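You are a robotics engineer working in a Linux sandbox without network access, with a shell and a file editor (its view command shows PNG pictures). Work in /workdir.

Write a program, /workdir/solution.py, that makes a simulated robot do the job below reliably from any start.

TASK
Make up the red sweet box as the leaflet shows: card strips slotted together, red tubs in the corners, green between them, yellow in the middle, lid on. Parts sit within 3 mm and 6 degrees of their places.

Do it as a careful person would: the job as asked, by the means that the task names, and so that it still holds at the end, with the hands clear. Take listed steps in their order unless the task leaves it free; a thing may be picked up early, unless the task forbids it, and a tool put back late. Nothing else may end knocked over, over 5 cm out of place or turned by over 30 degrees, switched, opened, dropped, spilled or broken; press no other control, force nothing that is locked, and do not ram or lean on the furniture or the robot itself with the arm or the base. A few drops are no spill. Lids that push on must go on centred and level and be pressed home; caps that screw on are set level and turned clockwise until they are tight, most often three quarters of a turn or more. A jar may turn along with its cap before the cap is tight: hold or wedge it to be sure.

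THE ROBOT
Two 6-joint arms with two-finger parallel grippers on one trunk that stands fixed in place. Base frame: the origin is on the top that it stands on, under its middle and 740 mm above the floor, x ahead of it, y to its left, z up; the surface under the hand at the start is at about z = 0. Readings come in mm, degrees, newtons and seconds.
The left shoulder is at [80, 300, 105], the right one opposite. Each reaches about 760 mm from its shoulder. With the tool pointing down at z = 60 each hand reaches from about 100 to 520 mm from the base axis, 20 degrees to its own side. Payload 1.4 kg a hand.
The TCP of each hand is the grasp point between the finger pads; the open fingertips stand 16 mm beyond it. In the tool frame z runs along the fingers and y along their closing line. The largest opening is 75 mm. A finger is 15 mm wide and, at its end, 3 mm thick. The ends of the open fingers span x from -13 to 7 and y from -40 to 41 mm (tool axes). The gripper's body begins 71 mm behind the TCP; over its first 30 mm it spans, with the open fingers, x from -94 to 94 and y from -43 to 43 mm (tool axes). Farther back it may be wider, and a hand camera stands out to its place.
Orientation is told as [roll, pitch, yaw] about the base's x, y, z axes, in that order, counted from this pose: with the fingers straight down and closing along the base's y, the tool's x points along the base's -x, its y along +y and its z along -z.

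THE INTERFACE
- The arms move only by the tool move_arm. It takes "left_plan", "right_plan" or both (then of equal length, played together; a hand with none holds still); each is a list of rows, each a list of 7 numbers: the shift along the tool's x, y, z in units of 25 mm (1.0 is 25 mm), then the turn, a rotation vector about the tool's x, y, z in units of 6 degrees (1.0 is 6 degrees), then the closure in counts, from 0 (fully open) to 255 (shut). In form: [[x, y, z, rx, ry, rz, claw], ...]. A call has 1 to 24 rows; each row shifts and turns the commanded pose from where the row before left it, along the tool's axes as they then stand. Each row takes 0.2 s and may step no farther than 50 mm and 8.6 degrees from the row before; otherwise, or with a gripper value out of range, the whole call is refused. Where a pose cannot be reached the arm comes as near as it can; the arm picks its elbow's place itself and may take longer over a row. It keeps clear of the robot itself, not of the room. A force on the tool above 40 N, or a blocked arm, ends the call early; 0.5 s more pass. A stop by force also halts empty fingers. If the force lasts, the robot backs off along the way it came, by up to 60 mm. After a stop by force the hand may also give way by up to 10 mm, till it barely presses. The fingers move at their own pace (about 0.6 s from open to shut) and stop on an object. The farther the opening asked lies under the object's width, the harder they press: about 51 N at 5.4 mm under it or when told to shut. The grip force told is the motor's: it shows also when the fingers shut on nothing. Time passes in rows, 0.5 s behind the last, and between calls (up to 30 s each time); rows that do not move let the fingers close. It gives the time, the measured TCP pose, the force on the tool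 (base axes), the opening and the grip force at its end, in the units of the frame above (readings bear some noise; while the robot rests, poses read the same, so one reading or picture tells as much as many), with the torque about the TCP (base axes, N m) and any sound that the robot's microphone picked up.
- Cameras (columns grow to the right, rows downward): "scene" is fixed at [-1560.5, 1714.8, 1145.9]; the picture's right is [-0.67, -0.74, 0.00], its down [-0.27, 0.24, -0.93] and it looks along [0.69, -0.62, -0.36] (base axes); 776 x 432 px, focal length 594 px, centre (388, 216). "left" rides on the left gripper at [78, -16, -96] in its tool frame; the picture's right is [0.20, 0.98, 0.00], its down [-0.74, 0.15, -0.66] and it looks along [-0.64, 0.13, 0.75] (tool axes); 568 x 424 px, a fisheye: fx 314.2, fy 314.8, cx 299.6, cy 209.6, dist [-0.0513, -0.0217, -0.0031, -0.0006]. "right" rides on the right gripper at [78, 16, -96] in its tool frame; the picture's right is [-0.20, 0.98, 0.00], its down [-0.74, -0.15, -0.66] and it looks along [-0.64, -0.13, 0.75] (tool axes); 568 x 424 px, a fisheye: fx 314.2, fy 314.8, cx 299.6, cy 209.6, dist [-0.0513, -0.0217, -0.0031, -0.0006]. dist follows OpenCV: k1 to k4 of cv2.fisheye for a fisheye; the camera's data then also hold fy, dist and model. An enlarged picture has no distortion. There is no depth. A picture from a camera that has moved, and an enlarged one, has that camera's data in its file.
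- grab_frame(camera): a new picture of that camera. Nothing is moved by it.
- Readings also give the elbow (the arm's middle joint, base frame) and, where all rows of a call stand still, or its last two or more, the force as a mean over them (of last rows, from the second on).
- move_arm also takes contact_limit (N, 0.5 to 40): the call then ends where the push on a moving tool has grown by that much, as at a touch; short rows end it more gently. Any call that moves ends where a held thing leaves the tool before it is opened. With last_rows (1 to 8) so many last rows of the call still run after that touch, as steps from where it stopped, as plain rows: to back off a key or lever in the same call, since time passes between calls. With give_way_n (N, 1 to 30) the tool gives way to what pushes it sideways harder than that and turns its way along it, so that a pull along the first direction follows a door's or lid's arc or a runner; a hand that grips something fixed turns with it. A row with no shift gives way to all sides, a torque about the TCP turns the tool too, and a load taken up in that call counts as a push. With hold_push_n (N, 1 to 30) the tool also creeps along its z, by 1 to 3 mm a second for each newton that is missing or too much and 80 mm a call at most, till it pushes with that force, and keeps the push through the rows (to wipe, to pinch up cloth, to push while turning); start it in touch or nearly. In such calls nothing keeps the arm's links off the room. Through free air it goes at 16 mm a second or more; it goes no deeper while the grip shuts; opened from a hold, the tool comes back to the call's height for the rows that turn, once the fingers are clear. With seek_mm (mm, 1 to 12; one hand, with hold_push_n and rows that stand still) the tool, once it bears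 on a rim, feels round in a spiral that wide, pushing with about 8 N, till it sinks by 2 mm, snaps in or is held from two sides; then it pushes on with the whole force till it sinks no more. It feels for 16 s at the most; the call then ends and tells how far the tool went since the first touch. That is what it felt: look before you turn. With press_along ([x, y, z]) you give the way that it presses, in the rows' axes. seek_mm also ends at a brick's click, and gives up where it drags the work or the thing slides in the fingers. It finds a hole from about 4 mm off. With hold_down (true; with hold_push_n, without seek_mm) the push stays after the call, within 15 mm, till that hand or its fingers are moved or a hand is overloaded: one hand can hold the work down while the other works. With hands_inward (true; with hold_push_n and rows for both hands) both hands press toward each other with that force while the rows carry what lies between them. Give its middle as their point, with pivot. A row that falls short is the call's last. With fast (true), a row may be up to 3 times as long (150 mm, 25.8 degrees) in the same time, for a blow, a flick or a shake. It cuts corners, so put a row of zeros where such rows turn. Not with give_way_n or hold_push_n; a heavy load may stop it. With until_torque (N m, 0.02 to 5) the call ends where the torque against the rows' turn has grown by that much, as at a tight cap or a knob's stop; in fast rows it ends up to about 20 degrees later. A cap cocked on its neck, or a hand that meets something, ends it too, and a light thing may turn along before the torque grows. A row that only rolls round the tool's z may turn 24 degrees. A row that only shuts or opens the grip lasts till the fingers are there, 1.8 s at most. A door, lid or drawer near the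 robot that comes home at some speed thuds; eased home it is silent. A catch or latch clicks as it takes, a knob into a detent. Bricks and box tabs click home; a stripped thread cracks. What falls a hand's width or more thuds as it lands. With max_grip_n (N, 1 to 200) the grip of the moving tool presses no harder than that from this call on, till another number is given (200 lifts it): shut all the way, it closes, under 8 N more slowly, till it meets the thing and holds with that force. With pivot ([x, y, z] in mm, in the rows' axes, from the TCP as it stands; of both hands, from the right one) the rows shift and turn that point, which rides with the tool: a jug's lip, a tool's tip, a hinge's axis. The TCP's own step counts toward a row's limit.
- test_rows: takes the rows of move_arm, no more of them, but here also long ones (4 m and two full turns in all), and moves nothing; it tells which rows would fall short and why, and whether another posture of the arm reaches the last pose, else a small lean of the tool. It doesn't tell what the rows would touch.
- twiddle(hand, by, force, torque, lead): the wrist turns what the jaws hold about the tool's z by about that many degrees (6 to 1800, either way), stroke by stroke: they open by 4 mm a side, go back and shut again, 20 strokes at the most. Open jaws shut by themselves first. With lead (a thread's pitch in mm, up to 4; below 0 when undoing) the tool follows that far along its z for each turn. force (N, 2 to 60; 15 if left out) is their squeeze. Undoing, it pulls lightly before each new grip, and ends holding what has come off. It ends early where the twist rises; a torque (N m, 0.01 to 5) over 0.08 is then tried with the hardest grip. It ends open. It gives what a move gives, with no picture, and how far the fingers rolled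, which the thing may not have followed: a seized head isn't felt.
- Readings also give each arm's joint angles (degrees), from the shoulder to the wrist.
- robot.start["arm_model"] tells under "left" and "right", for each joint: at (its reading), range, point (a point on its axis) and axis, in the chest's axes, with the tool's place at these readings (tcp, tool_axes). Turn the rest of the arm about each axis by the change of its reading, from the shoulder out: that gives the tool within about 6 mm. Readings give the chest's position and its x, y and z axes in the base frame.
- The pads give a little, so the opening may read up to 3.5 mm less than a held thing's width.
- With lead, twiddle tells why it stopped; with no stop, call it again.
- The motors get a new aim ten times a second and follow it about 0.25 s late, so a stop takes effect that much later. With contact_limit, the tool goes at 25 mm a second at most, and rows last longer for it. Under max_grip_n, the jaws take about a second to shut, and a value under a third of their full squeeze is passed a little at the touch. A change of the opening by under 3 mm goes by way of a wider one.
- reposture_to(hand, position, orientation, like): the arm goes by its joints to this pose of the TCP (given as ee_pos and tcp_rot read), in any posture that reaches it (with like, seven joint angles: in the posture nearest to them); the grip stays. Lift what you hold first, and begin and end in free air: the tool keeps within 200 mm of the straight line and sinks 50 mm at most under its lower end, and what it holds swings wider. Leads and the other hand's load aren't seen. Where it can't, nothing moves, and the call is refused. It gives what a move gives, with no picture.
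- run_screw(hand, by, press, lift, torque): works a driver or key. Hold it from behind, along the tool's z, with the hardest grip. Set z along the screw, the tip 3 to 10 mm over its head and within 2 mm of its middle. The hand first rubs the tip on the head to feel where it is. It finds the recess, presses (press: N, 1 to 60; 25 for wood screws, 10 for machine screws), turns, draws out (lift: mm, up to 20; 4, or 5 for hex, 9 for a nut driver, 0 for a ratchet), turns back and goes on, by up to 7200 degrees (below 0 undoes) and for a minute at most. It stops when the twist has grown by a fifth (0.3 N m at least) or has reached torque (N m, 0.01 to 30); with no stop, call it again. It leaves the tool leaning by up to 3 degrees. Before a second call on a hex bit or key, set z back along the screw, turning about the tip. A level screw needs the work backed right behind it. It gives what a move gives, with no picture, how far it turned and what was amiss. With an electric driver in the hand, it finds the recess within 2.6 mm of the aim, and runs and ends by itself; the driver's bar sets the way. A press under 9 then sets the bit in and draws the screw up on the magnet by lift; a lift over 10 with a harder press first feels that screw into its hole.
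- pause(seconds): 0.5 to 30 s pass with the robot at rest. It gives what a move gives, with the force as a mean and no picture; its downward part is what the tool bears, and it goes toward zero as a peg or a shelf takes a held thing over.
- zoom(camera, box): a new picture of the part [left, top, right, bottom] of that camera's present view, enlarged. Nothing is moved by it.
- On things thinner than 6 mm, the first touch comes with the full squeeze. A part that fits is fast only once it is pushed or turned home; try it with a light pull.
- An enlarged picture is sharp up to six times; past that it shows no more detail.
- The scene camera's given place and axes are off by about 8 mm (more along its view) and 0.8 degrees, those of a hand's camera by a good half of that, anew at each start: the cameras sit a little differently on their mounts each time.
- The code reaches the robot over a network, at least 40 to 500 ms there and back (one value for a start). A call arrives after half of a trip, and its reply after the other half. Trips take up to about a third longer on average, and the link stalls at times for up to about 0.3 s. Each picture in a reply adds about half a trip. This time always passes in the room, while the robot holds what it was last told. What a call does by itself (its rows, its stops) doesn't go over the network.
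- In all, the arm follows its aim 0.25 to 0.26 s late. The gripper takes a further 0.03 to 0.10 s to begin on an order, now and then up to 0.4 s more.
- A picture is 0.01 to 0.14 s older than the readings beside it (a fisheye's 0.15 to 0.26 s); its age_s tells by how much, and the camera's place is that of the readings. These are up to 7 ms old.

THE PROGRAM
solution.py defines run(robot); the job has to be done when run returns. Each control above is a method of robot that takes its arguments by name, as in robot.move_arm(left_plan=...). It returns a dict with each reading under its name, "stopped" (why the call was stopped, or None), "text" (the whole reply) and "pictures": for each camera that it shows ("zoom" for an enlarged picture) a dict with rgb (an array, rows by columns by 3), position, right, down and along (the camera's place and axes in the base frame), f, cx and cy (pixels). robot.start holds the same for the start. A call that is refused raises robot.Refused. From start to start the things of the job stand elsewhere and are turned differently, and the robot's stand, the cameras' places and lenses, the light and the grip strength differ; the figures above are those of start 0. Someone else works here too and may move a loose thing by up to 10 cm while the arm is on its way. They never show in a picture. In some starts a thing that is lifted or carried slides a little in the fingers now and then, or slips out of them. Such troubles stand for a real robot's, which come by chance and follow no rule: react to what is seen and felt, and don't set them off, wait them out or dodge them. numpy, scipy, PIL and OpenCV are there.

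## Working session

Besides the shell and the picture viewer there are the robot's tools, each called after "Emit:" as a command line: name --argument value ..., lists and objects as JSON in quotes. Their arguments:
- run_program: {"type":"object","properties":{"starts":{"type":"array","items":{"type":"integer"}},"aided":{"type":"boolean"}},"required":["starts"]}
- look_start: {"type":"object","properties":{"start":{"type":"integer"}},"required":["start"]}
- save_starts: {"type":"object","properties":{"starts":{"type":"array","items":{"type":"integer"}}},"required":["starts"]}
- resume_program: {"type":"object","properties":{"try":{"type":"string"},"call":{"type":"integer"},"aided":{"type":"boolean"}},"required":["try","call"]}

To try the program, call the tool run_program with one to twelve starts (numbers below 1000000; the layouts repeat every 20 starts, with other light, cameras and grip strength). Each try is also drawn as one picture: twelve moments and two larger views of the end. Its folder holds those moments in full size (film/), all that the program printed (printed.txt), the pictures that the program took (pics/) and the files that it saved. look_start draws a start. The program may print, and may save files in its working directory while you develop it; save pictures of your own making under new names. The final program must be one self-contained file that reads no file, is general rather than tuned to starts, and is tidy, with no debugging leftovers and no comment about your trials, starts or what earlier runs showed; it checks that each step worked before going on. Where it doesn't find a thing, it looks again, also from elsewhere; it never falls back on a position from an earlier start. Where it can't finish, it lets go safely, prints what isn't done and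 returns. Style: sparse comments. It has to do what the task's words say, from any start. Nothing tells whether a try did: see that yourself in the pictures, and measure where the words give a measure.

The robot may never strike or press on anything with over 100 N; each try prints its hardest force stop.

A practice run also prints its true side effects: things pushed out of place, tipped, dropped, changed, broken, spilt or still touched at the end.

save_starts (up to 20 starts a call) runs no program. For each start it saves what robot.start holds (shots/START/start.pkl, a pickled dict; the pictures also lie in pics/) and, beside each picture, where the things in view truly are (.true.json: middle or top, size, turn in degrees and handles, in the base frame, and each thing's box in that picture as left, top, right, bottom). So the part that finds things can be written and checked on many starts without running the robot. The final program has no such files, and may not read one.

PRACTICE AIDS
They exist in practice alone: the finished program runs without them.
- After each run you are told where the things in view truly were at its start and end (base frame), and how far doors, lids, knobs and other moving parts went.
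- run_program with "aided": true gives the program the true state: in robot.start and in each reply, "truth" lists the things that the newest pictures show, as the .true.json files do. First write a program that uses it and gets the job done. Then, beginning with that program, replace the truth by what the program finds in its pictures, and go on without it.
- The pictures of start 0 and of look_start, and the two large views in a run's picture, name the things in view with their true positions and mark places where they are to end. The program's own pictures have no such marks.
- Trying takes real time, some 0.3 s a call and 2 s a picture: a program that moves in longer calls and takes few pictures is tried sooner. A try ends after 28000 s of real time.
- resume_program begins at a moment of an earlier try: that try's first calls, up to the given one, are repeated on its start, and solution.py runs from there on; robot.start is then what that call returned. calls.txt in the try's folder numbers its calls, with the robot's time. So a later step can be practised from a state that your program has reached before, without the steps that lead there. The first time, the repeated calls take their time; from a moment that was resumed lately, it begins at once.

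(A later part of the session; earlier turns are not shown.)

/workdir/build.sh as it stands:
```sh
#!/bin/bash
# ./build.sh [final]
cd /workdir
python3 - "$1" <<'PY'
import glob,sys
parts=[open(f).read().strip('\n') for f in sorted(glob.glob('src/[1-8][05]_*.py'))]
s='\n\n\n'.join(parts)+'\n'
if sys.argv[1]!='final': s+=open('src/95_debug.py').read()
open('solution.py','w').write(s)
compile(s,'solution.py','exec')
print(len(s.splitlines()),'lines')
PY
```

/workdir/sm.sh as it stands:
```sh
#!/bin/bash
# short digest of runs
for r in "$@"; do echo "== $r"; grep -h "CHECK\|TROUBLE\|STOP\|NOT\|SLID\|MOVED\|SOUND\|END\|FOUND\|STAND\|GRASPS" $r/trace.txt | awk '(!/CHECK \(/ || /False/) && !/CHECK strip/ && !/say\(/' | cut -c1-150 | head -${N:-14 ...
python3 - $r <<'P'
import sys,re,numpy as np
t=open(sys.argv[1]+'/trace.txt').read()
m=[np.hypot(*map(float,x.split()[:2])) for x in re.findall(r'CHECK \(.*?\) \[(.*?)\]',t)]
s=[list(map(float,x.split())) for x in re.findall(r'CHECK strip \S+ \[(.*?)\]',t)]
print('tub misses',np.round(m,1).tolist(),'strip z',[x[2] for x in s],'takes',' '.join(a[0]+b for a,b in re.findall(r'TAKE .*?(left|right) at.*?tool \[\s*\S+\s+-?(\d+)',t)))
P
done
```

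Emit:
run_program --starts '[27,14,3]' --aided true

```text
start 27: the program ran to its end; ended at 313 s after 193 calls; force stops 0; side effects: none; picture: runs/033_start27/film.png
truly, at the start (base frame, mm): 
truly, at the end (base frame, mm): red sweet box middle [342.0, 69.0, 20.0], turned -89.0 degrees; slotted card strip middle [341.0, 101.0, 23.0], turned 1.0 degrees; slotted card strip middle [342.0, 38.0, 23.0], turned 1.0 degrees; slotted card strip middle [374.0, 70.0, 23.0], turned 91.0 degrees; slotted card strip middle [311.0, 69.0, 23.0], turned 91.0 degrees; pistachio tub middle [241.0, 414.0, 35.0], turned -115.0 degrees; red date tub middle [241.0, 330.0, 35.0], turned -68.0 degrees; red date tub middle [241.0, 246.0, 35.0], turned -71.0 degrees; kumquat tub middle [325.0, 414.0, 35.0], turned -74.0 degrees; pistachio tub middle [325.0, 330.0, 35.0], turned -77.0 degrees; red date tub middle [325.0, 246.0, 35.0], turned -80.0 degrees; pistachio tub middle [409.0, 414.0, 35.0], turned -83.0 degrees; pistachio tub middle [409.0, 330.0, 35.0], turned -86.0 degrees; red date tub middle [409.0, 246.0, 35.0], turned -89.0 degrees; sweet box lid middle [343.0, -386.0, 36.0], turned -80.0 degrees; white tub tray middle [325.0, 330.0, 7.0], turned -90.0 degrees

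start 14: the program ran to its end; ended at 243 s after 162 calls; force stops 0; side effects: none; picture: runs/033_start14/film.png
truly, at the start (base frame, mm): red sweet box middle [220.0, -140.0, 20.0], turned -89.0 degrees; slotted card strip middle [243.0, -303.0, 25.0], turned 14.0 degrees; slotted card strip middle [250.0, -332.0, 25.0], turned 14.0 degrees; slotted card strip middle [257.0, -361.0, 25.0], turned 14.0 degrees; slotted card strip middle [265.0, -390.0, 25.0], turned 14.0 degrees; pistachio tub middle [186.0, 212.0, 35.0], turned -117.0 degrees; red date tub middle [183.0, 128.0, 35.0], turned -70.0 degrees; red date tub middle [180.0, 44.0, 35.0], turned -73.0 degrees; kumquat tub middle [270.0, 209.0, 35.0], turned -76.0 degrees; pistachio tub middle [267.0, 125.0, 35.0], turned -79.0 degrees; red date tub middle [264.0, 41.0, 35.0], turned -82.0 degrees; pistachio tub middle [352.0, 221.0, 35.0], turned 11.0 degrees; pistachio tub middle [351.0, 122.0, 35.0], turned -88.0 degrees; red date tub middle [348.0, 38.0, 35.0], turned -91.0 degrees; sweet box lid middle [340.0, -604.0, 36.0], turned -60.0 degrees; sweet set leaflet middle [519.0, -146.0, 133.0], turned -91.0 degrees
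truly, at the end (base frame, mm): red sweet box middle [220.0, -140.0, 20.0], turned -89.0 degrees; slotted card strip middle [220.0, -109.0, 23.0], turned 1.0 degrees; slotted card strip middle [221.0, -171.0, 23.0], turned 1.0 degrees; slotted card strip middle [252.0, -140.0, 23.0], turned 91.0 degrees; slotted card strip middle [189.0, -141.0, 23.0], turned 91.0 degrees; pistachio tub middle [186.0, 212.0, 35.0], turned -117.0 degrees; red date tub middle [183.0, 128.0, 35.0], turned -70.0 degrees; red date tub middle [180.0, 44.0, 35.0], turned -73.0 degrees; kumquat tub middle [270.0, 209.0, 35.0], turned -76.0 degrees; pistachio tub middle [267.0, 125.0, 35.0], turned -79.0 degrees; red date tub middle [264.0, 41.0, 35.0], turned -82.0 degrees; pistachio tub middle [352.0, 221.0, 35.0], turned 11.0 degrees; pistachio tub middle [351.0, 122.0, 35.0], turned -88.0 degrees; red date tub middle [348.0, 38.0, 35.0], turned -91.0 degrees; sweet box lid middle [340.0, -604.0, 36.0], turned -60.0 degrees; strip rack middle [254.0, -347.0, 10.0], turned -76.0 degrees

start 3: the program ran to its end; ended at 343 s after 187 calls; force stops 0; side effects: none; picture: runs/033_start3/film.png
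truly, at the start (base frame, mm): red sweet box middle [395.0, -85.0, 20.0], turned -87.0 degrees; slotted card strip middle [402.0, -268.0, 25.0], turned 0.0 degrees; slotted card strip middle [401.0, -298.0, 25.0], turned 0.0 degrees; slotted card strip middle [401.0, -328.0, 25.0], turned 0.0 degrees; slotted card strip middle [401.0, -358.0, 25.0], turned 0.0 degrees; pistachio tub middle [291.0, 264.0, 35.0], turned -115.0 degrees; red date tub middle [291.0, 180.0, 35.0], turned -68.0 degrees; red date tub middle [291.0, 96.0, 35.0], turned -71.0 degrees; kumquat tub middle [375.0, 264.0, 35.0], turned -74.0 degrees; pistachio tub middle [375.0, 180.0, 35.0], turned -77.0 degrees; red date tub middle [375.0, 96.0, 35.0], turned -80.0 degrees; pistachio tub middle [458.0, 277.0, 35.0], turned -20.0 degrees; pistachio tub middle [461.0, 171.0, 35.0], turned 15.0 degrees; red date tub middle [459.0, 96.0, 35.0], turned -89.0 degrees; sweet box lid middle [438.0, -533.0, 36.0], turned -73.0 degrees; strip rack middle [401.0, -313.0, 10.0], turned -90.0 degrees
truly, at the end (base frame, mm): red sweet box middle [395.0, -85.0, 20.0], turned -87.0 degrees; slotted card strip middle [393.0, -54.0, 23.0], turned 3.0 degrees; slotted card strip middle [396.0, -117.0, 23.0], turned 3.0 degrees; slotted card strip middle [426.0, -85.0, 23.0], turned 93.0 degrees; slotted card strip middle [363.0, -87.0, 23.0], turned 93.0 degrees; pistachio tub middle [291.0, 264.0, 35.0], turned -115.0 degrees; red date tub middle [291.0, 180.0, 35.0], turned -68.0 degrees; red date tub middle [291.0, 96.0, 35.0], turned -71.0 degrees; kumquat tub middle [375.0, 264.0, 35.0], turned -74.0 degrees; pistachio tub middle [375.0, 180.0, 35.0], turned -77.0 degrees; red date tub middle [375.0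, 96.0, 35.0], turned -80.0 degrees; pistachio tub middle [458.0, 277.0, 35.0], turned -20.0 degrees; pistachio tub middle [461.0, 171.0, 35.0], turned 15.0 degrees; red date tub middle [459.0, 96.0, 35.0], turned -89.0 degrees; sweet box lid middle [438.0, -533.0, 36.0], turned -73.0 degrees; strip rack middle [401.0, -313.0, 10.0], turned -91.0 degrees
```

```bash
cd /workdir; ./sm.sh runs/033_start*; grep -h "gripped\|load strip\|RELEASE" runs/033_start27/trace.txt runs/033_start14/trace.txt | cut -c1-130
```

```text
== runs/033_start14
tub misses [] strip z [-0.2, 0.1, 0.1, 0.6] takes r10 r10 r10 r10
== runs/033_start27
[ 36 p11 ] sight r rack NOT FOUND
[ 39 p12 ] sight r rack NOT FOUND
[ 42 p13 ] sight r rack NOT FOUND
[102 p30 ] load strip 0.90/155 [-3.  -0.   0.2  0.   0.  -0.1] SLID
tub misses [] strip z [1.2, 0.5, 0.5, 0.5] takes r30 r30 r30 r30
== runs/033_start3
[135 p34 ] load strip 0.53/88 [0. 0. 0. 0. 0. 0.] NOT SEEN
tub misses [] strip z [-0.1, -0.2, -0.0, -0.1] takes r30 r30 r30 r30
[ 59 p18 ] gripped 0.72/166 [1.9 0.  0.  0.6 0.  0.1] [-0.2  0.   1.4]
[ 64 p20 ] load strip 0.85/199 [-1.5 -0.  -0.2  0.   0.2 -0.1] 
[ 70 p22 ] load strip 0.71/165 [ 1.6  0.   0.2  0.   0.  -0.1] 
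[ 78 p22 ] RELEASE strip tool [ 1.5 30.3 -0. ] load in box [ 1.5 31.8 39.5  0.5 -0.3]
[ 94 p26 ] gripped 0.79/135 [ 1.1  0.   0.   0.3  0.  -0. ] [-1.9  0.   0.4]
[ 99 p28 ] load strip 0.89/165 [ 0.7  0.  -0.3  0.1  0.1 -0.1] 
[102 p30 ] load strip 0.90/155 [-3.  -0.   0.2  0.   0.  -0.1] SLID
[110 p32 ] load strip 0.89/153 [ 1.6  0.   0.2  0.  -0.1  0. ] 
[119 p32 ] RELEASE strip tool [ 1.5 30.  -0.3] load in box [  0.2 -31.5  39.4   0.2  -0.2]
[136 p37 ] gripped 0.52/106 [ 0.3  0.1  0.   0.4  0.  -0. ] [-0.6  0.1  0.6]
[142 p39 ] load strip 0.89/185 [-0.2  0.  -0.   0.   0.  -0. ] 
[147 p41 ] load strip 0.86/178 [-0.1  0.   0.1  0.  -0.1  0. ] 
[153 p41 ] RELEASE strip tool [91.9 30.1 -0.6] load in box [-30.1  -0.3  39.9   0.   -0.2]
[168 p45 ] gripped 0.81/135 [ 0.9 -0.5  0.   0.6  0.  -0. ] [-1.4 -0.5  0.6]
[174 p47 ] load strip 0.93/155 [ 0.1  0.  -0.   0.  -0.  -0. ] 
[177 p49 ] load strip 0.92/154 [0. 0. 0. 0. 0. 0.] 
[185 p49 ] RELEASE strip tool [92.8 30.1 -1.6] load in box [31.6  1.4 39.7 -0.  -0.6]
[ 48 p15 ] gripped 0.87/163 [ 0.1  0.1  0.  -0.1 -0.   0. ] [-0.6  0.1  1.2]
[ 53 p17 ] load strip 0.95/177 [-0.1 -0.   0.2 -0.1 -0.2  0. ] 
[ 60 p19 ] load strip 0.97/181 [ 0. -0. -0. -0.  0.  0.] 
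[ 68 p19 ] RELEASE strip tool [ -0.2 -10.5   0.1] load in box [-0.1 31.7 39.3  0.1 -0.1]
[ 82 p23 ] gripped 0.87/159 [ 0.2  0.2  0.   0.  -0.  -0.1] [-0.8  0.2 -0.7]
[ 87 p25 ] load strip 0.93/171 [-0.1  0.   0.3  0.1 -0.5 -0. ] 
[ 90 p27 ] load strip 0.96/176 [-0.   0.   0.1  0.   0.1 -0. ] 
[ 97 p27 ] RELEASE strip tool [ -0.3 -10.4   0.1] load in box [  0.7 -31.4  40.    0.1  -0.2]
[111 p31 ] gripped 0.91/164 [ 0.6  0.2  0.   0.   0.  -0.2] [-0.5  0.2 -0.4]
[116 p33 ] load strip 0.94/171 [ 0.1  0.   0.1  0.1  0.1 -0. ] 
[121 p35 ] load strip 0.93/169 [ 0.1  0.  -0.   0.   0.2 -0. ] 
[127 p35 ] RELEASE strip tool [ 89.6 -10.1  -0. ] load in box [-31.5   0.   39.8  -0.2   0.1]
[141 p39 ] gripped 0.86/155 [ 0.7  0.1  0.   0.3  0.  -0.1] [-0.8  0.1 -0.1]
[146 p41 ] load strip 0.92/167 [-0.1  0.   0.   0.  -0.5 -0. ] 
[155 p41 ] RELEASE strip tool [ 89.4 -10.9   0. ] load in box [31.7 -0.5 39.3 -0.1  0.3]
```

```bash
cd /workdir && echo '{}' > mode.json; ./build.sh
```

```text
2222 lines
```

Emit:
run_program --starts '[48,50,51,53,54,55,56,57,58,59]'

```text
start 48: the program ran to its end; ended at 1069 s after 790 calls; force stops 0; side effects: none; picture: runs/034_start48/film.png
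truly, at the start (base frame, mm): 
truly, at the end (base frame, mm): red sweet box middle [392.0, -84.0, 20.0], turned -178.0 degrees; slotted card strip middle [391.0, -53.0, 23.0], turned 2.0 degrees; slotted card strip middle [393.0, -115.0, 23.0], turned 2.0 degrees; slotted card strip middle [424.0, -83.0, 23.0], turned 92.0 degrees; slotted card strip middle [361.0, -85.0, 23.0], turned 92.0 degrees; pistachio tub middle [395.0, -147.0, 33.0], turned -170.0 degrees; red date tub middle [458.0, -144.0, 33.0], turned -108.0 degrees; red date tub middle [331.0, -148.0, 33.0], turned -170.0 degrees; kumquat tub middle [393.0, -84.0, 33.0], turned -121.0 degrees; pistachio tub middle [329.0, -87.0, 33.0], turned -75.0 degrees; red date tub middle [326.0, -23.0, 33.0], turned 13.0 degrees; pistachio tub middle [455.0, -80.0, 33.0], turned -114.0 degrees; pistachio tub middle [390.0, -21.0, 33.0], turned -108.0 degrees; red date tub middle [453.0, -19.0, 33.0], turned -99.0 degrees; sweet box lid middle [392.0, -83.0, 58.0], turned -88.0 degrees; strip rack middle [374.0, -309.0, 10.0], turned -78.0 degrees
The box is made up.

start 50: the program ran to its end; ended at 1298 s after 855 calls; force stops 0; side effects: none; picture: runs/034_start50/film.png
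truly, at the start (base frame, mm): 
truly, at the end (base frame, mm): red sweet box middle [281.0, -135.0, 20.0], turned -92.0 degrees; slotted card strip middle [282.0, -103.0, 23.0], turned -2.0 degrees; slotted card strip middle [279.0, -166.0, 23.0], turned -2.0 degrees; slotted card strip middle [312.0, -136.0, 23.0], turned 88.0 degrees; slotted card strip middle [249.0, -134.0, 23.0], turned 88.0 degrees; pistachio tub middle [283.0, -72.0, 33.0], turned -172.0 degrees; red date tub middle [220.0, -69.0, 33.0], turned 65.0 degrees; kumquat tub middle [281.0, -135.0, 33.0], turned -130.0 degrees; pistachio tub middle [279.0, -198.0, 33.0], turned -76.0 degrees; red date tub middle [347.0, -74.0, 33.0], turned -90.0 degrees; pistachio tub middle [217.0, -132.0, 33.0], turned -114.0 degrees; pistachio tub middle [343.0, -137.0, 33.0], turned -98.0 degrees; red date tub middle [216.0, -195.0, 33.0], turned -178.0 degrees; sweet box lid middle [281.0, -135.0, 58.0], turned -2.0 degrees; strip rack middle [286.0, -349.0, 10.0], turned -93.0 degrees; white tub tray middle [325.0, 130.0, 7.0], turned -90.0 degrees
[538 p104] TROUBLE the green tub does not go into its place
[731 p143] TROUBLE the red tub is not where it was
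The box is made up.

start 51: the program ran to its end; ended at 808 s after 549 calls; force stops 0; side effects: none; picture: runs/034_start51/film.png
truly, at the start (base frame, mm): 
truly, at the end (base frame, mm): red sweet box middle [325.0, -47.0, 20.0], turned -90.0 degrees; slotted card strip middle [325.0, -16.0, 23.0], turned 0.0 degrees; slotted card strip middle [325.0, -78.0, 23.0], turned 0.0 degrees; slotted card strip middle [357.0, -47.0, 23.0], turned 90.0 degrees; slotted card strip middle [294.0, -47.0, 23.0], turned 90.0 degrees; pistachio tub middle [325.0, -110.0, 33.0], turned -171.0 degrees; red date tub middle [388.0, 16.0, 33.0], turned 11.0 degrees; red date tub middle [262.0, 15.0, 33.0], turned 8.0 degrees; kumquat tub middle [325.0, -47.0, 33.0], turned -131.0 degrees; pistachio tub middle [262.0, -48.0, 33.0], turned -110.0 degrees; red date tub middle [388.0, -111.0, 33.0], turned -92.0 degrees; pistachio tub middle [388.0, -48.0, 33.0], turned -127.0 degrees; pistachio tub middle [324.0, 16.0, 33.0], turned -171.0 degrees; sweet box lid middle [324.0, -48.0, 58.0], turned 0.0 degrees; strip rack middle [348.0, -258.0, 10.0], turned -89.0 degrees; white tub tray middle [375.0, 230.0, 7.0], turned -90.0 degrees
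The box is made up.

start 53: the program ran to its end; ended at 1047 s after 665 calls; force stops 0; side effects: none; picture: runs/034_start53/film.png
truly, at the start (base frame, mm): red sweet box middle [253.0, -154.0, 20.0], turned -88.0 degrees; slotted card strip middle [282.0, -301.0, 25.0], turned -2.0 degrees; slotted card strip middle [281.0, -331.0, 25.0], turned -2.0 degrees; slotted card strip middle [280.0, -361.0, 25.0], turned -2.0 degrees; slotted card strip middle [279.0, -391.0, 25.0], turned -2.0 degrees; pistachio tub middle [191.0, 214.0, 35.0], turned -115.0 degrees; red date tub middle [191.0, 130.0, 35.0], turned -68.0 degrees; red date tub middle [191.0, 46.0, 35.0], turned -71.0 degrees; kumquat tub middle [275.0, 214.0, 35.0], turned -74.0 degrees; pistachio tub middle [275.0, 130.0, 35.0], turned -77.0 degrees; red date tub middle [275.0, 46.0, 35.0], turned -80.0 degrees; pistachio tub middle [359.0, 214.0, 35.0], turned -83.0 degrees; pistachio tub middle [359.0, 130.0, 35.0], turned -86.0 degrees; red date tub middle [359.0, 46.0, 35.0], turned -89.0 degrees; sweet box lid middle [296.0, -585.0, 36.0], turned -95.0 degrees; strip rack middle [281.0, -346.0, 10.0], turned -92.0 degrees
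truly, at the end (base frame, mm): red sweet box middle [253.0, -154.0, 20.0], turned -88.0 degrees; slotted card strip middle [252.0, -123.0, 23.0], turned 2.0 degrees; slotted card strip middle [254.0, -186.0, 23.0], turned 2.0 degrees; slotted card strip middle [285.0, -153.0, 23.0], turned 92.0 degrees; slotted card strip middle [222.0, -155.0, 23.0], turned 92.0 degrees; pistachio tub middle [250.0, -91.0, 33.0], turned -169.0 degrees; red date tub middle [193.0, -219.0, 33.0], turned -134.0 degrees; kumquat tub middle [254.0, -154.0, 33.0], turned -127.0 degrees; pistachio tub middle [255.0, -217.0, 33.0], turned -74.0 degrees; red date tub middle [188.0, -93.0, 33.0], turned 0.0 degrees; pistachio tub middle [189.0, -157.0, 33.0], turned -80.0 degrees; pistachio tub middle [317.0, -152.0, 33.0], turned -107.0 degrees; red date tub middle [313.0, -88.0, 33.0], turned -86.0 degrees; sweet box lid middle [253.0, -155.0, 58.0], turned 2.0 degrees; strip rack middle [281.0, -346.0, 10.0], turned -92.0 degrees; white tub tray middle [275.0, 130.0, 7.0], turned -90.0 degrees
The box is made up.

start 54: the program ran to its end; ended at 780 s after 512 calls; force stops 0; side effects: none; picture: runs/034_start54/film.png
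truly, at the start (base frame, mm): red sweet box middle [220.0, -140.0, 20.0], turned -89.0 degrees; slotted card strip middle [243.0, -303.0, 25.0], turned 14.0 degrees; slotted card strip middle [250.0, -332.0, 25.0], turned 14.0 degrees; slotted card strip middle [257.0, -361.0, 25.0], turned 14.0 degrees; slotted card strip middle [265.0, -390.0, 25.0], turned 14.0 degrees; pistachio tub middle [186.0, 212.0, 35.0], turned -117.0 degrees; red date tub middle [183.0, 128.0, 35.0], turned -70.0 degrees; red date tub middle [180.0, 44.0, 35.0], turned -73.0 degrees; kumquat tub middle [270.0, 209.0, 35.0], turned -76.0 degrees; pistachio tub middle [267.0, 125.0, 35.0], turned -79.0 degrees; red date tub middle [264.0, 41.0, 35.0], turned -82.0 degrees; pistachio tub middle [352.0, 221.0, 35.0], turned 11.0 degrees; pistachio tub middle [351.0, 122.0, 35.0], turned -88.0 degrees; red date tub middle [348.0, 38.0, 35.0], turned -91.0 degrees; sweet box lid middle [340.0, -604.0, 36.0], turned -60.0 degrees; sweet set leaflet middle [519.0, -146.0, 133.0], turned -91.0 degrees
truly, at the end (base frame, mm): red sweet box middle [221.0, -140.0, 20.0], turned -89.0 degrees; slotted card strip middle [220.0, -108.0, 23.0], turned 1.0 degrees; slotted card strip middle [221.0, -171.0, 23.0], turned 1.0 degrees; slotted card strip middle [252.0, -140.0, 23.0], turned 91.0 degrees; slotted card strip middle [189.0, -140.0, 23.0], turned 91.0 degrees; pistachio tub middle [219.0, -77.0, 33.0], turned -174.0 degrees; red date tub middle [159.0, -204.0, 33.0], turned -8.0 degrees; kumquat tub middle [221.0, -140.0, 33.0], turned -100.0 degrees; pistachio tub middle [223.0, -202.0, 33.0], turned -47.0 degrees; red date tub middle [156.0, -78.0, 33.0], turned -5.0 degrees; pistachio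 tub middle [283.0, -138.0, 33.0], turned -1.0 degrees; pistachio tub middle [157.0, -141.0, 33.0], turned -88.0 degrees; red date tub middle [285.0, -202.0, 33.0], turned 178.0 degrees; sweet box lid middle [221.0, -139.0, 58.0], turned 1.0 degrees; strip rack middle [254.0, -347.0, 10.0], turned -76.0 degrees; white tub tray middle [267.0, 125.0, 7.0], turned -92.0 degrees
The box is made up.

start 55: the program ran to its end; ended at 898 s after 585 calls; force stops 0; side effects: none; picture: runs/034_start55/film.png
truly, at the start (base frame, mm): 
truly, at the end (base frame, mm): red sweet box middle [377.0, 3.0, 20.0], turned 100.0 degrees; slotted card strip middle [371.0, 35.0, 23.0], turned 10.0 degrees; slotted card strip middle [383.0, -27.0, 23.0], turned 10.0 degrees; slotted card strip middle [408.0, 10.0, 23.0], turned 100.0 degrees; slotted card strip middle [346.0, -2.0, 23.0], turned 100.0 degrees; pistachio tub middle [365.0, 65.0, 33.0], turned 167.0 degrees; red date tub middle [450.0, -46.0, 33.0], turned -101.0 degrees; red date tub middle [304.0, 54.0, 33.0], turned 6.0 degrees; kumquat tub middle [377.0, 3.0, 33.0], turned -120.0 degrees; pistachio tub middle [438.0, 15.0, 33.0], turned -99.0 degrees; red date tub middle [326.0, -71.0, 33.0], turned 157.0 degrees; pistachio tub middle [315.0, -7.0, 33.0], turned -104.0 degrees; pistachio tub middle [388.0, -58.0, 33.0], turned -132.0 degrees; sweet box lid middle [376.0, 4.0, 58.0], turned -80.0 degrees; white tub tray middle [375.0, 280.0, 7.0], turned -90.0 degrees; strip rack middle [356.0, -204.0, 10.0], turned -89.0 degrees
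The box is made up.

start 56: the program ran to its end; ended at 1081 s after 607 calls; force stops 0; side effects: none; picture: runs/034_start56/film.png
truly, at the start (base frame, mm): 
truly, at the end (base frame, mm): red sweet box middle [329.0, -49.0, 20.0], turned -98.0 degrees; slotted card strip middle [333.0, -18.0, 23.0], turned -8.0 degrees; slotted card strip middle [324.0, -80.0, 23.0], turned -8.0 degrees; slotted card strip middle [360.0, -53.0, 23.0], turned 82.0 degrees; slotted card strip middle [298.0, -44.0, 23.0], turned 82.0 degrees; pistachio tub middle [319.0, -111.0, 33.0], turned 158.0 degrees; red date tub middle [400.0, 5.0, 33.0], turned -31.0 degrees; red date tub middle [382.0, -121.0, 33.0], turned 179.0 degrees; kumquat tub middle [330.0, -48.0, 33.0], turned -41.0 degrees; pistachio tub middle [392.0, -57.0, 33.0], turned -130.0 degrees; red date tub middle [276.0, 22.0, 33.0], turned -22.0 degrees; pistachio tub middle [266.0, -40.0, 33.0], turned -124.0 degrees; pistachio tub middle [337.0, 13.0, 33.0], turned -19.0 degrees; sweet box lid middle [328.0, -48.0, 58.0], turned -8.0 degrees; strip rack middle [322.0, -258.0, 10.0], turned -91.0 degrees; white tub tray middle [325.0, 230.0, 7.0], turned -90.0 degrees
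The box is made up.

start 57: the program ran to its end; ended at 958 s after 502 calls; force stops 0; side effects: none; picture: runs/034_start57/film.png
truly, at the start (base frame, mm): 
truly, at the end (base frame, mm): red sweet box middle [240.0, -91.0, 20.0], turned -94.0 degrees; slotted card strip middle [241.0, -59.0, 23.0], turned -4.0 degrees; slotted card strip middle [237.0, -122.0, 23.0], turned -4.0 degrees; slotted card strip middle [271.0, -93.0, 23.0], turned 86.0 degrees; slotted card strip middle [208.0, -89.0, 23.0], turned 86.0 degrees; pistachio tub middle [244.0, -28.0, 33.0], turned -106.0 degrees; red date tub middle [308.0, -32.0, 33.0], turned -114.0 degrees; red date tub middle [299.0, -158.0, 33.0], turned -174.0 degrees; kumquat tub middle [240.0, -91.0, 33.0], turned -131.0 degrees; pistachio tub middle [177.0, -87.0, 33.0], turned -180.0 degrees; red date tub middle [180.0, -24.0, 33.0], turned -3.0 degrees; pistachio tub middle [235.0, -154.0, 33.0], turned -140.0 degrees; pistachio tub middle [302.0, -95.0, 33.0], turned -99.0 degrees; red date tub middle [172.0, -150.0, 33.0], turned 168.0 degrees; sweet box lid middle [240.0, -91.0, 58.0], turned -4.0 degrees; strip rack middle [297.0, -297.0, 10.0], turned -80.0 degrees
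The box is made up.

start 58: the program ran to its end; ended at 847 s after 567 calls; force stops 0; side effects: none; picture: runs/034_start58/film.png
truly, at the start (base frame, mm): 
truly, at the end (base frame, mm): red sweet box middle [328.0, 3.0, 20.0], turned -93.0 degrees; slotted card strip middle [329.0, 34.0, 23.0], turned -3.0 degrees; slotted card strip middle [326.0, -29.0, 23.0], turned -3.0 degrees; slotted card strip middle [360.0, 1.0, 23.0], turned 87.0 degrees; slotted card strip middle [297.0, 4.0, 23.0], turned 87.0 degrees; pistachio tub middle [265.0, 5.0, 33.0], turned -149.0 degrees; red date tub middle [269.0, 69.0, 33.0], turned -35.0 degrees; red date tub middle [263.0, -58.0, 33.0], turned -173.0 degrees; kumquat tub middle [328.0, 3.0, 33.0], turned -109.0 degrees; pistachio tub middle [324.0, -61.0, 33.0], turned -123.0 degrees; red date tub middle [388.0, -64.0, 33.0], turned -125.0 degrees; pistachio tub middle [331.0, 66.0, 33.0], turned -141.0 degrees; pistachio tub middle [391.0, -1.0, 33.0], turned -120.0 degrees; red date tub middle [395.0, 63.0, 33.0], turned -44.0 degrees; sweet box lid middle [328.0, 2.0, 58.0], turned -3.0 degrees; white tub tray middle [373.0, 266.0, 7.0], turned -87.0 degrees
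The box is made up.

start 59: the program ran to its end; ended at 838 s after 516 calls; force stops 0; side effects: none; picture: runs/034_start59/film.png
truly, at the start (base frame, mm): red sweet box middle [218.0, -55.0, 20.0], turned -93.0 degrees; slotted card strip middle [242.0, -219.0, 25.0], turned -6.0 degrees; slotted card strip middle [239.0, -249.0, 25.0], turned -6.0 degrees; slotted card strip middle [236.0, -279.0, 25.0], turned -6.0 degrees; slotted card strip middle [232.0, -309.0, 25.0], turned -6.0 degrees; pistachio tub middle [181.0, 301.0, 35.0], turned -114.0 degrees; red date tub middle [183.0, 217.0, 35.0], turned -67.0 degrees; red date tub middle [185.0, 133.0, 35.0], turned -70.0 degrees; kumquat tub middle [265.0, 303.0, 35.0], turned -73.0 degrees; pistachio tub middle [267.0, 219.0, 35.0], turned -76.0 degrees; red date tub middle [269.0, 135.0, 35.0], turned -79.0 degrees; pistachio tub middle [349.0, 305.0, 35.0], turned -82.0 degrees; pistachio tub middle [351.0, 221.0, 35.0], turned -85.0 degrees; red date tub middle [353.0, 137.0, 35.0], turned -88.0 degrees; sweet box lid middle [316.0, -495.0, 36.0], turned -112.0 degrees; white tub tray middle [267.0, 219.0, 7.0], turned -89.0 degrees
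truly, at the end (base frame, mm): red sweet box middle [218.0, -55.0, 20.0], turned -93.0 degrees; slotted card strip middle [220.0, -24.0, 23.0], turned -3.0 degrees; slotted card strip middle [216.0, -87.0, 23.0], turned -3.0 degrees; slotted card strip middle [250.0, -58.0, 23.0], turned 87.0 degrees; slotted card strip middle [187.0, -53.0, 23.0], turned 87.0 degrees; pistachio tub middle [221.0, 7.0, 33.0], turned 108.0 degrees; red date tub middle [151.0, -114.0, 33.0], turned 155.0 degrees; red date tub middle [285.0, 4.0, 33.0], turned 29.0 degrees; kumquat tub middle [217.0, -56.0, 33.0], turned -132.0 degrees; pistachio tub middle [155.0, -51.0, 33.0], turned 179.0 degrees; red date tub middle [158.0, 12.0, 33.0], turned -4.0 degrees; pistachio tub middle [214.0, -118.0, 33.0], turned -136.0 degrees; pistachio tub middle [280.0, -59.0, 33.0], turned -100.0 degrees; red date tub middle [277.0, -122.0, 33.0], turned -103.0 degrees; sweet box lid middle [217.0, -55.0, 58.0], turned -3.0 degrees; strip rack middle [237.0, -264.0, 10.0], turned -97.0 degrees
The box is made up.
```

```bash
cd /workdir; N=12 ./sm.sh runs/034_start* | cut -c1-170
```

```text
== runs/034_start48
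[ 60 p19 ] lid NOT FOUND
[ 63 p20 ] lid NOT FOUND
[ 66 p21 ] lid NOT FOUND
[291 p72 ] load yellow tub 1.00/84 [-1.6 -0.1 -5.7 -0.3  0.   0. ] SLID
[788 p163] CHECK lid [ 0.9  0.4 -0.3 -0.2  0.  -0. ]
tub misses [0.5, 1.2, 1.0, 0.6, 0.3, 1.6, 0.7, 0.6, 0.5, 0.3, 1.1, 0.9, 0.8, 0.3, 1.8, 1.0, 0.5, 0.6] strip z [0.3, 0.0, 0.3, 0.7] takes r0 r0 r0 r0 l20 l30 l30 l20 l10 r
== runs/034_start50
[339 p76 ] load green tub 0.95/80 [-0.4  0.  -5.3 -0.3 -0.7  0. ] SLID
[538 p104] TROUBLE the green tub does not go into its place
[629 p122] load green tub 1.00/83 [ 0.   0.1 -9.8 -0.5 -0.4 -0.1] SLID
[731 p143] TROUBLE the red tub is not where it was
[853 p168] CHECK lid [ 0.7  0.3 -0.2 -0.1 -0.1 -0.2]
tub misses [0.3, 0.9, 0.5, 0.4, 0.4, 0.3, 0.1, 0.5, 0.8, 0.3, 1.0, 0.5, 0.4, 0.4, 0.3, 0.1, 0.6, 1.0] strip z [0.5, 0.0, 0.2, 0.3] takes r0 r0 r0 r0 l20 r20 l20 l20 l10 l
== runs/034_start51
[547 p125] CHECK lid [-0.6 -0.3  0.3 -0.1  0.2 -0.1]
tub misses [0.2, 0.9, 0.2, 0.4, 1.0, 0.6, 0.6, 0.4, 0.1, 0.2, 1.0, 0.3, 0.5, 1.1, 0.2, 0.6, 0.5, 0.2] strip z [0.1, 0.3, 0.2, 0.4] takes r0 r0 r0 r0 l10 l20 l20 l10 l10 r
== runs/034_start53
[116 p34 ] load strip 0.87/148 [ 2.9 -0.  -0.1 -0.  -0.1 -0. ] SLID
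[121 p36 ] load strip 0.97/167 [-5.2 -0.1 -1.2 -0.   1.4 -0.1] SLID
[174 p47 ] load strip 0.89/152 [ 2.7  0.  -0.1 -0.   0.5 -0. ] SLID
[177 p49 ] load strip 0.97/168 [-3.5 -0.1 -1.  -0.   1.2 -0.1] SLID
[291 p73 ] load yellow tub 0.98/82 [ 0.4 -0.1 -9.1  0.1 -0.1  0. ] SLID
[513 p115] load red tub 1.00/80 [ 0.7  0.1  3.9  0.1 -0.1 -0. ] SLID
[663 p149] CHECK lid [ 0.2 -0.4 -0.  -0.1 -0.  -0.1]
tub misses [1.4, 0.5, 0.7, 1.3, 1.0, 0.5, 0.3, 0.4, 0.7, 1.5, 0.5, 0.9, 1.1, 1.3, 0.6, 0.5, 0.6, 0.7] strip z [0.0, -0.2, 0.3, 0.3] takes r0 r0 r0 r0 l20 r20 r30 l20 l10 
== runs/034_start54
[283 p69 ] load green tub 0.96/82 [ 1.4 -0.1  3.1  0.3  0.3 -0. ] SLID
[510 p118] CHECK lid [ 0.2  0.7  0.1 -0.   0.1  0. ]
tub misses [0.4, 0.9, 0.5, 1.1, 0.4, 0.3, 0.4, 0.2, 0.8, 0.3, 1.1, 0.4, 1.0, 0.4, 0.5, 0.3, 0.1, 1.5] strip z [0.5, 0.1, 0.1, 0.5] takes r10 r0 r0 r0 l20 r20 l20 l20 l10 
== runs/034_start55
[402 p91 ] load red tub 0.74/64 [ 1.  -0.1  2.6 -0.2  0.1  0. ] SLID
[583 p126] CHECK lid [ 0.1  0.6 -0.1  0.1  0.1 -0.1]
tub misses [0.6, 0.5, 0.5, 0.1, 0.7, 0.5, 0.4, 1.1, 1.1, 0.7, 0.6, 0.4, 0.4, 0.9, 0.6, 0.5, 0.7, 1.2] strip z [0.6, 0.0, -0.1, 0.5] takes r10 r10 r0 r20 l10 l20 l20 l10 l
== runs/034_start56
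[  9 p3  ] sight l box NOT FOUND
[401 p88 ] load red tub 1.00/85 [0.8 0.1 2.8 0.  0.  0. ] SLID
[433 p95 ] load red tub 1.00/80 [ 0.5 -0.1  3.5  0.4  0.1  0. ] SLID
[485 p107] CHECK (-1, -1) [-1.5 -0.9 -0. ] False
[605 p131] CHECK lid [-0.2  1.  -0.2 -0.   0.   0.1]
tub misses [0.9, 0.6, 0.8, 0.9, 1.1, 1.1, 0.5, 1.7, 0.9, 0.4, 0.9, 0.7, 0.9, 0.6, 1.1, 1.3, 0.8, 0.9, 0.7] strip z [0.3, 0.2, 0.2, 0.2] takes r0 r0 r0 r0 l10 l20 l20 l10 
== runs/034_start57
[500 p114] CHECK lid [ 0.6 -0.  -0.  -0.1  0.1 -0. ]
tub misses [0.6, 0.4, 0.0, 0.2, 0.3, 0.5, 0.5, 0.7, 1.3, 0.7, 0.4, 0.1, 0.3, 0.1, 0.8, 0.5, 0.8, 1.5] strip z [-0.3, -0.2, 0.0, 0.1] takes r0 r0 r0 r0 l10 l20 l0 l10 l0 r
== runs/034_start58
[565 p125] CHECK lid [ 0.4  0.1  0.  -0.2  0.1 -0. ]
tub misses [0.5, 0.5, 1.0, 0.2, 0.4, 0.4, 0.6, 0.7, 0.6, 0.5, 0.4, 1.0, 0.2, 0.2, 0.7, 0.5, 0.7, 0.4] strip z [0.1, 0.2, 0.2, -0.6] takes r10 r0 r0 r10 l10 l20 l20 l10 l1
== runs/034_start59
[514 p114] CHECK lid [-0.4  1.   0.4  0.2  0.1  0.1]
tub misses [0.9, 0.8, 1.0, 0.6, 0.5, 1.0, 0.2, 0.7, 1.2, 0.8, 0.7, 0.6, 0.7, 0.4, 1.5, 0.3, 0.7, 1.3] strip z [0.4, 0.2, -0.2, 0.4] takes r0 r0 r10 r0 l10 l0 l10 l10 l0 r
```

```bash
cd /workdir && awk -F'[][]' '{split($2,a," "); if (a[1]>=405 && a[1]<=560) print}' runs/034_start50/trace.txt | cut -c1-150 | head -70; echo ...; awk -F'[][]' '{split($2,a," "); if (a[1]>=712 && a[1]<=745) print}' runs/034_start50/trace.txt | cut -c1-150
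```

```text
[408 p85 ] settle 3.0 -> 6.9 in 6
[409 p86 ] load green tub 1.00/84 [ 0.  -0.   0.   0.1 -0.  -0. ] 
[409 p86 ] sight l box 0.92/283 SURPRISE [ 279.3 -127.9    0.8] change [-1.6  4.3 -1.9  0.1  0.1  0.3]
[416 p86 ] settle 9.1 -> 4.0 in 6
[420 p87 ] sight l box 0.92/330  [ 278.9 -126.7    0.8] change [-0.   1.3  0.2  0.  -0.2 -0.1]
[423 p88 ] load green tub 1.00/84 [-0.  0.  0. -0.  0. -0.] 
[423 p88 ] sight l box 0.95/303  [ 279.4 -125.6    1.1] change [ 0.6  1.4 -0.4 -0.1  0.2  0.4]
[429 p88 ] settle 11.2 -> 3.5 in 6
[430 p89 ] load green tub 0.99/83 [-0. -0. -0. -0.  0. -0.] 
[430 p89 ] sight l box 0.95/316 SURPRISE [ 280.4 -127.9    0.9] change [ 1.6 -3.8  1.3 -0.  -0.1 -0.1]
[437 p89 ] settle 6.0 -> 3.9 in 6
[438 p90 ] load green tub 0.99/83 [ 0. -0.  0. -0. -0. -0.] 
[438 p90 ] sight l box 0.90/286 SURPRISE [ 279.1 -128.3    0.7] change [-1.9 -0.5 -0.3 -0.1  0.  -0.3]
[444 p90 ] settle 3.6 -> 3.0 in 6
[445 p91 ] load green tub 0.99/83 [-0. -0.  0.  0.  0. -0.] 
[445 p91 ] sight l box 0.91/296  [ 279.5 -127.6    0.6] change [ 0.2  0.3  0.3 -0.  -0.1 -0. ]
[451 p91 ] settle 3.2 -> 3.1 in 6
[452 p92 ] load green tub 0.99/83 [-0.  0. -0. -0.  0. -0.] 
[452 p92 ] sight l box 0.91/289  [ 278.7 -125.5    0.7] change [-0.5  1.1 -0.5  0.1  0.   0. ]
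[453 p92 ] settle 4.0 -> 0.7 in 1
[454 p92 ] push z 88.8 miss [-0.4 -1.5  4. ] [-0.1 -0.8  0.1] F [ 10.  -14.5   4.3] lag [ 0.1  0.  -0.2  0.2  0.4 -0. ]
[455 p92 ] push z 87.8 miss [ 0.2  0.5 -2.5] [ 0.1  0.1 -0.1] F [ 2.1 -4.1 -0.3] lag [-0.2 -0.4 -0.6  0.2 -0.5 -0.1]
[456 p92 ] push z 74.8 miss [-1.8  0.7 -0.5] [0.  0.3 0.1] F [ 2.9 -4.2  0.7] lag [ 0.  -0.6  0.3 -0.6  0.4 -0.1]
[457 p92 ] push z 66.8 miss [ 0.5  0.8 -0.3] [-0.   0.1 -0.1] F [ 4.2 -7.5  1.2] lag [-0.2 -0.5  0.2 -0.3 -0.  -0.2]
[458 p93 ] load green tub 1.00/84 [ 0.   0.  -0.   0.1 -0.1 -0. ] 
[458 p93 ] sight l box 0.93/292  [ 279.4 -123.2    1.2] change [ 0.4  1.5 -0.5  0.1  0.   0.3]
[464 p93 ] settle 1.5 -> 2.6 in 6
[465 p94 ] load green tub 1.00/84 [-0. -0.  0. -0. -0. -0.] 
[465 p94 ] sight l box 0.91/279  [ 279.4 -123.     1.2] change [-0.2  0.3 -1.   0.1  0.  -0. ]
[471 p94 ] settle 3.0 -> 1.1 in 6
[472 p95 ] load green tub 0.96/81 [ 0. -0. -0. -0.  0. -0.] 
[472 p95 ] sight l box 0.91/295  [ 279.3 -123.6    1.3] change [-0.1 -0.4  0.2  0.   0.   0. ]
[478 p95 ] settle 1.3 -> 2.2 in 6
[479 p96 ] load green tub 0.98/82 [-0.1 -0.   0.   0.   0.  -0. ] 
[479 p96 ] sight l box 0.85/276  [ 279.1 -124.     1.2] change [-0.2 -0.3  0.2 -0.  -0.  -0.1]
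[485 p96 ] settle 2.6 -> 1.2 in 6
[486 p97 ] load green tub 1.00/84 [ 0.1  0.  -0.1 -0.  -0.1 -0. ] 
[486 p97 ] sight l box 0.92/289  [ 278.9 -124.     1.2] change [-0.2  0.2 -0.3  0.   0.   0. ]
[492 p97 ] settle 1.4 -> 1.8 in 6
[496 p98 ] sight l box 0.94/338  [ 278.8 -124.9    1. ] change [ 0.2 -1.4  1.1  0.  -0.1 -0.3]
[499 p99 ] load green tub 1.00/84 [-0.1 -0.   0.  -0.   0.1 -0. ] 
[499 p99 ] sight l box 0.92/255  [ 279.2 -125.1    1.1] change [ 0.4 -0.1 -1.1  0.  -0.   0.2]
[505 p99 ] settle 16.3 -> 4.4 in 6
[506 p100] load green tub 0.98/82 [-0.1 -0.   0.  -0.  -0.  -0. ] 
[506 p100] sight l box 0.95/296 SURPRISE [ 281.  -127.3    0.9] change [ 3.2 -3.9  3.5 -0.1 -0.  -0.1]
[513 p100] settle 7.5 -> 4.8 in 6
[514 p101] load green tub 0.95/80 [ 0.   0.  -0.   0.  -0.1 -0. ] 
[514 p101] sight l box 0.94/258 SURPRISE [ 278.3 -126.4    0.8] change [-4.3  1.8 -2.1 -0.  -0.  -0.2]
[520 p101] settle 8.4 -> 5.2 in 6
[521 p102] load green tub 0.98/82 [-0. -0.  0. -0.  0. -0.] 
[521 p102] sight l box 0.92/278  [ 282.2 -125.4    0.5] change [ 1.3  0.4  0.3 -0.   0.   0. ]
[527 p102] settle 5.4 -> 3.8 in 6
[528 p103] load green tub 0.98/82 [ 0. -0. -0.  0. -0. -0.] 
[528 p103] sight l box 0.95/282  [ 284.5 -123.8    1. ] change [ 0.9  0.5 -0.1 -0.  -0.1  0.1]
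[534 p103] settle 3.5 -> 4.7 in 6
[538 p104] sight l box 0.89/320  [ 279.9 -125.7    0.9] change [-4.6 -1.9  0.   0.   0.  -0.1]
[538 p104] TROUBLE the green tub does not go into its place
[544 p104] settle 24.6 -> 0.6 in 4
[545 p104] push z 75.4 miss [0.2 0.  0.6] [ 0.1 -0.3 -0.1] F [-0.5  0.1  1.4] lag [ 0.   0.8  0.3 -0.3  0.6  0.3]
[546 p104] push z 71.4 miss [-0.1 -0.3  1.2] [ 0.2 -0.1 -0. ] F [-1.  -0.6  1.8] lag [ 0.   0.8  0.4 -0.4  0.1 -0.1]
[547 p104] push z 67.4 miss [-0.4  0.1  0.1] [-0.1 -0.2 -0. ] F [-0.3 -0.3  1.8] lag [-0.   0.8  0.2 -0.3  0.4 -0.1]
[548 p104] push z 63.4 miss [-0.4 -0.2  1.1] [0.1 0.  0. ] F [-0.4  0.9  3.1] lag [-0.   0.7  0.6 -0.7 -0.5 -0.2]
[549 p104] push z 59.4 miss [-0.4  0.2  4.8] [ 0.  -0.1 -0. ] F [ 1.7 -0.6  6.7] lag [ 0.   1.   1.1 -1.4  0.1 -0. ]
[550 p104] RELEASE green tub tool [-0.1 19.4  0.1] load in box [111.2 358.9  62.3  -0.   -0.1]
[551 p104] grip 64 -> 64.3 0.1 moved [-0.1  0.2  0.   0.1  0.  -0.1]
[555 p105] tubs r[303,147,61] g[387,235,62] g[395,143,60] r[399,58,59] known 8
[555 p105] TAKE green tub left at [395.2 142.7  60.3] tool [-33.  20.   0.]
[558 p105] grip 68 -> 68.4 0.0 moved [ 0.   0.1  0.3 -0.  -0.1 -0.1]
[559 p106] tubs g[385,233,63] g[393,142,62] r[397,57,60] known 8
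...
[712 p139] load red tub 1.00/83 [ 0. -0. -0. -0.  0.  0.] 
[712 p139] sight r box 0.92/174  [ 280.1 -126.4    0.4] change [ 0.3  0.8  0.1  0.1 -0.1  0.1]
[718 p139] settle 0.8 -> 0.7 in 6
[719 p139] push z 84.6 miss [-0.2  0.5  1.2] [-0.   0.1 -0.2] F [-0.1  0.9  1.3] lag [ 0.2  0.6  0.6 -0.6  0.4  0.4]
[720 p139] push z 70.6 miss [ 0.4 -0.2  0.6] [ 0.2 -0.   0. ] F [0.2 0.  1.6] lag [ 0.   0.8  0.4 -0.4 -0.   0.1]
[721 p139] push z 62.6 miss [-0.3  0.9  0.5] [ 0.4 -0.1 -0.2] F [ 0.2 -0.3  2.4] lag [ 0.2  0.9  0.2 -0.1  0.1 -0. ]
[722 p140] load red tub 0.94/78 [-0.  0.  0. -0.  0. -0.] 
[722 p140] sight r box 0.91/155  [ 280.1 -126.3    0.4] change [-0.5  0.4 -0.1 -0.   0.1  0.2]
[723 p140] settle 1.7 -> 0.4 in 1
[724 p141] load red tub 0.95/79 [-0.1  0.   0.   0.   0.   0. ] 
[724 p141] sight r box 0.90/147  [ 280.1 -126.3    0.4] change [-0.1 -0.2  0.  -0.   0.   0. ]
[724 p141] settle 0.4 -> 0.4 in 0
[724 p141] RELEASE red tub tool [135.4  10.1  -0.1] load in box [-62.8  63.1  61.3  -0.    0.3]
[725 p141] grip 64 -> 63.8 0.1 moved [ 0.2  0.1  0.1  0.  -0.   0.1]
[727 p142] sight r box 0.92/152  [ 280.3 -126.7    0.2] change [ 0.2 -0.4  0.1 -0.   0.  -0.2]
[727 p142] CHECK (-1, 1) [ 0.1 -0.   0.1] True
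[727 p142] TAKE red tub right at [322.   55.1  62.2] tool [57. 10.  0.]
[730 p142] grip 68 -> 67.9 0.0 moved [ 0.4 -0.6  0.2  0.4 -0.   0.4]
[731 p143] tubs r[231,135,61] r[308,148,59] known 2
[731 p143] TROUBLE the red tub is not where it was
[731 p143] TAKE red tub right at [231.3 134.9  61. ] tool [57. 20.  0.]
[734 p143] grip 68 -> 67.9 0.1 moved [-0.1  0.1  0.  -0.   0.  -0.1]
[735 p144] tubs r[231,136,62] r[308,147,61] known 2
[737 p144] settle 9.7 -> 1.3 in 2
[739 p145] tubs r[230,135,61] known 2
[743 p145] settle 2.9 -> 0.9 in 4
[744 p146] tubs  known 1
[745 p146] grip 0 -> 52.3 27.0 moved [-0.1 -0.3 -0.1 -0.   0.  -0.1]
```

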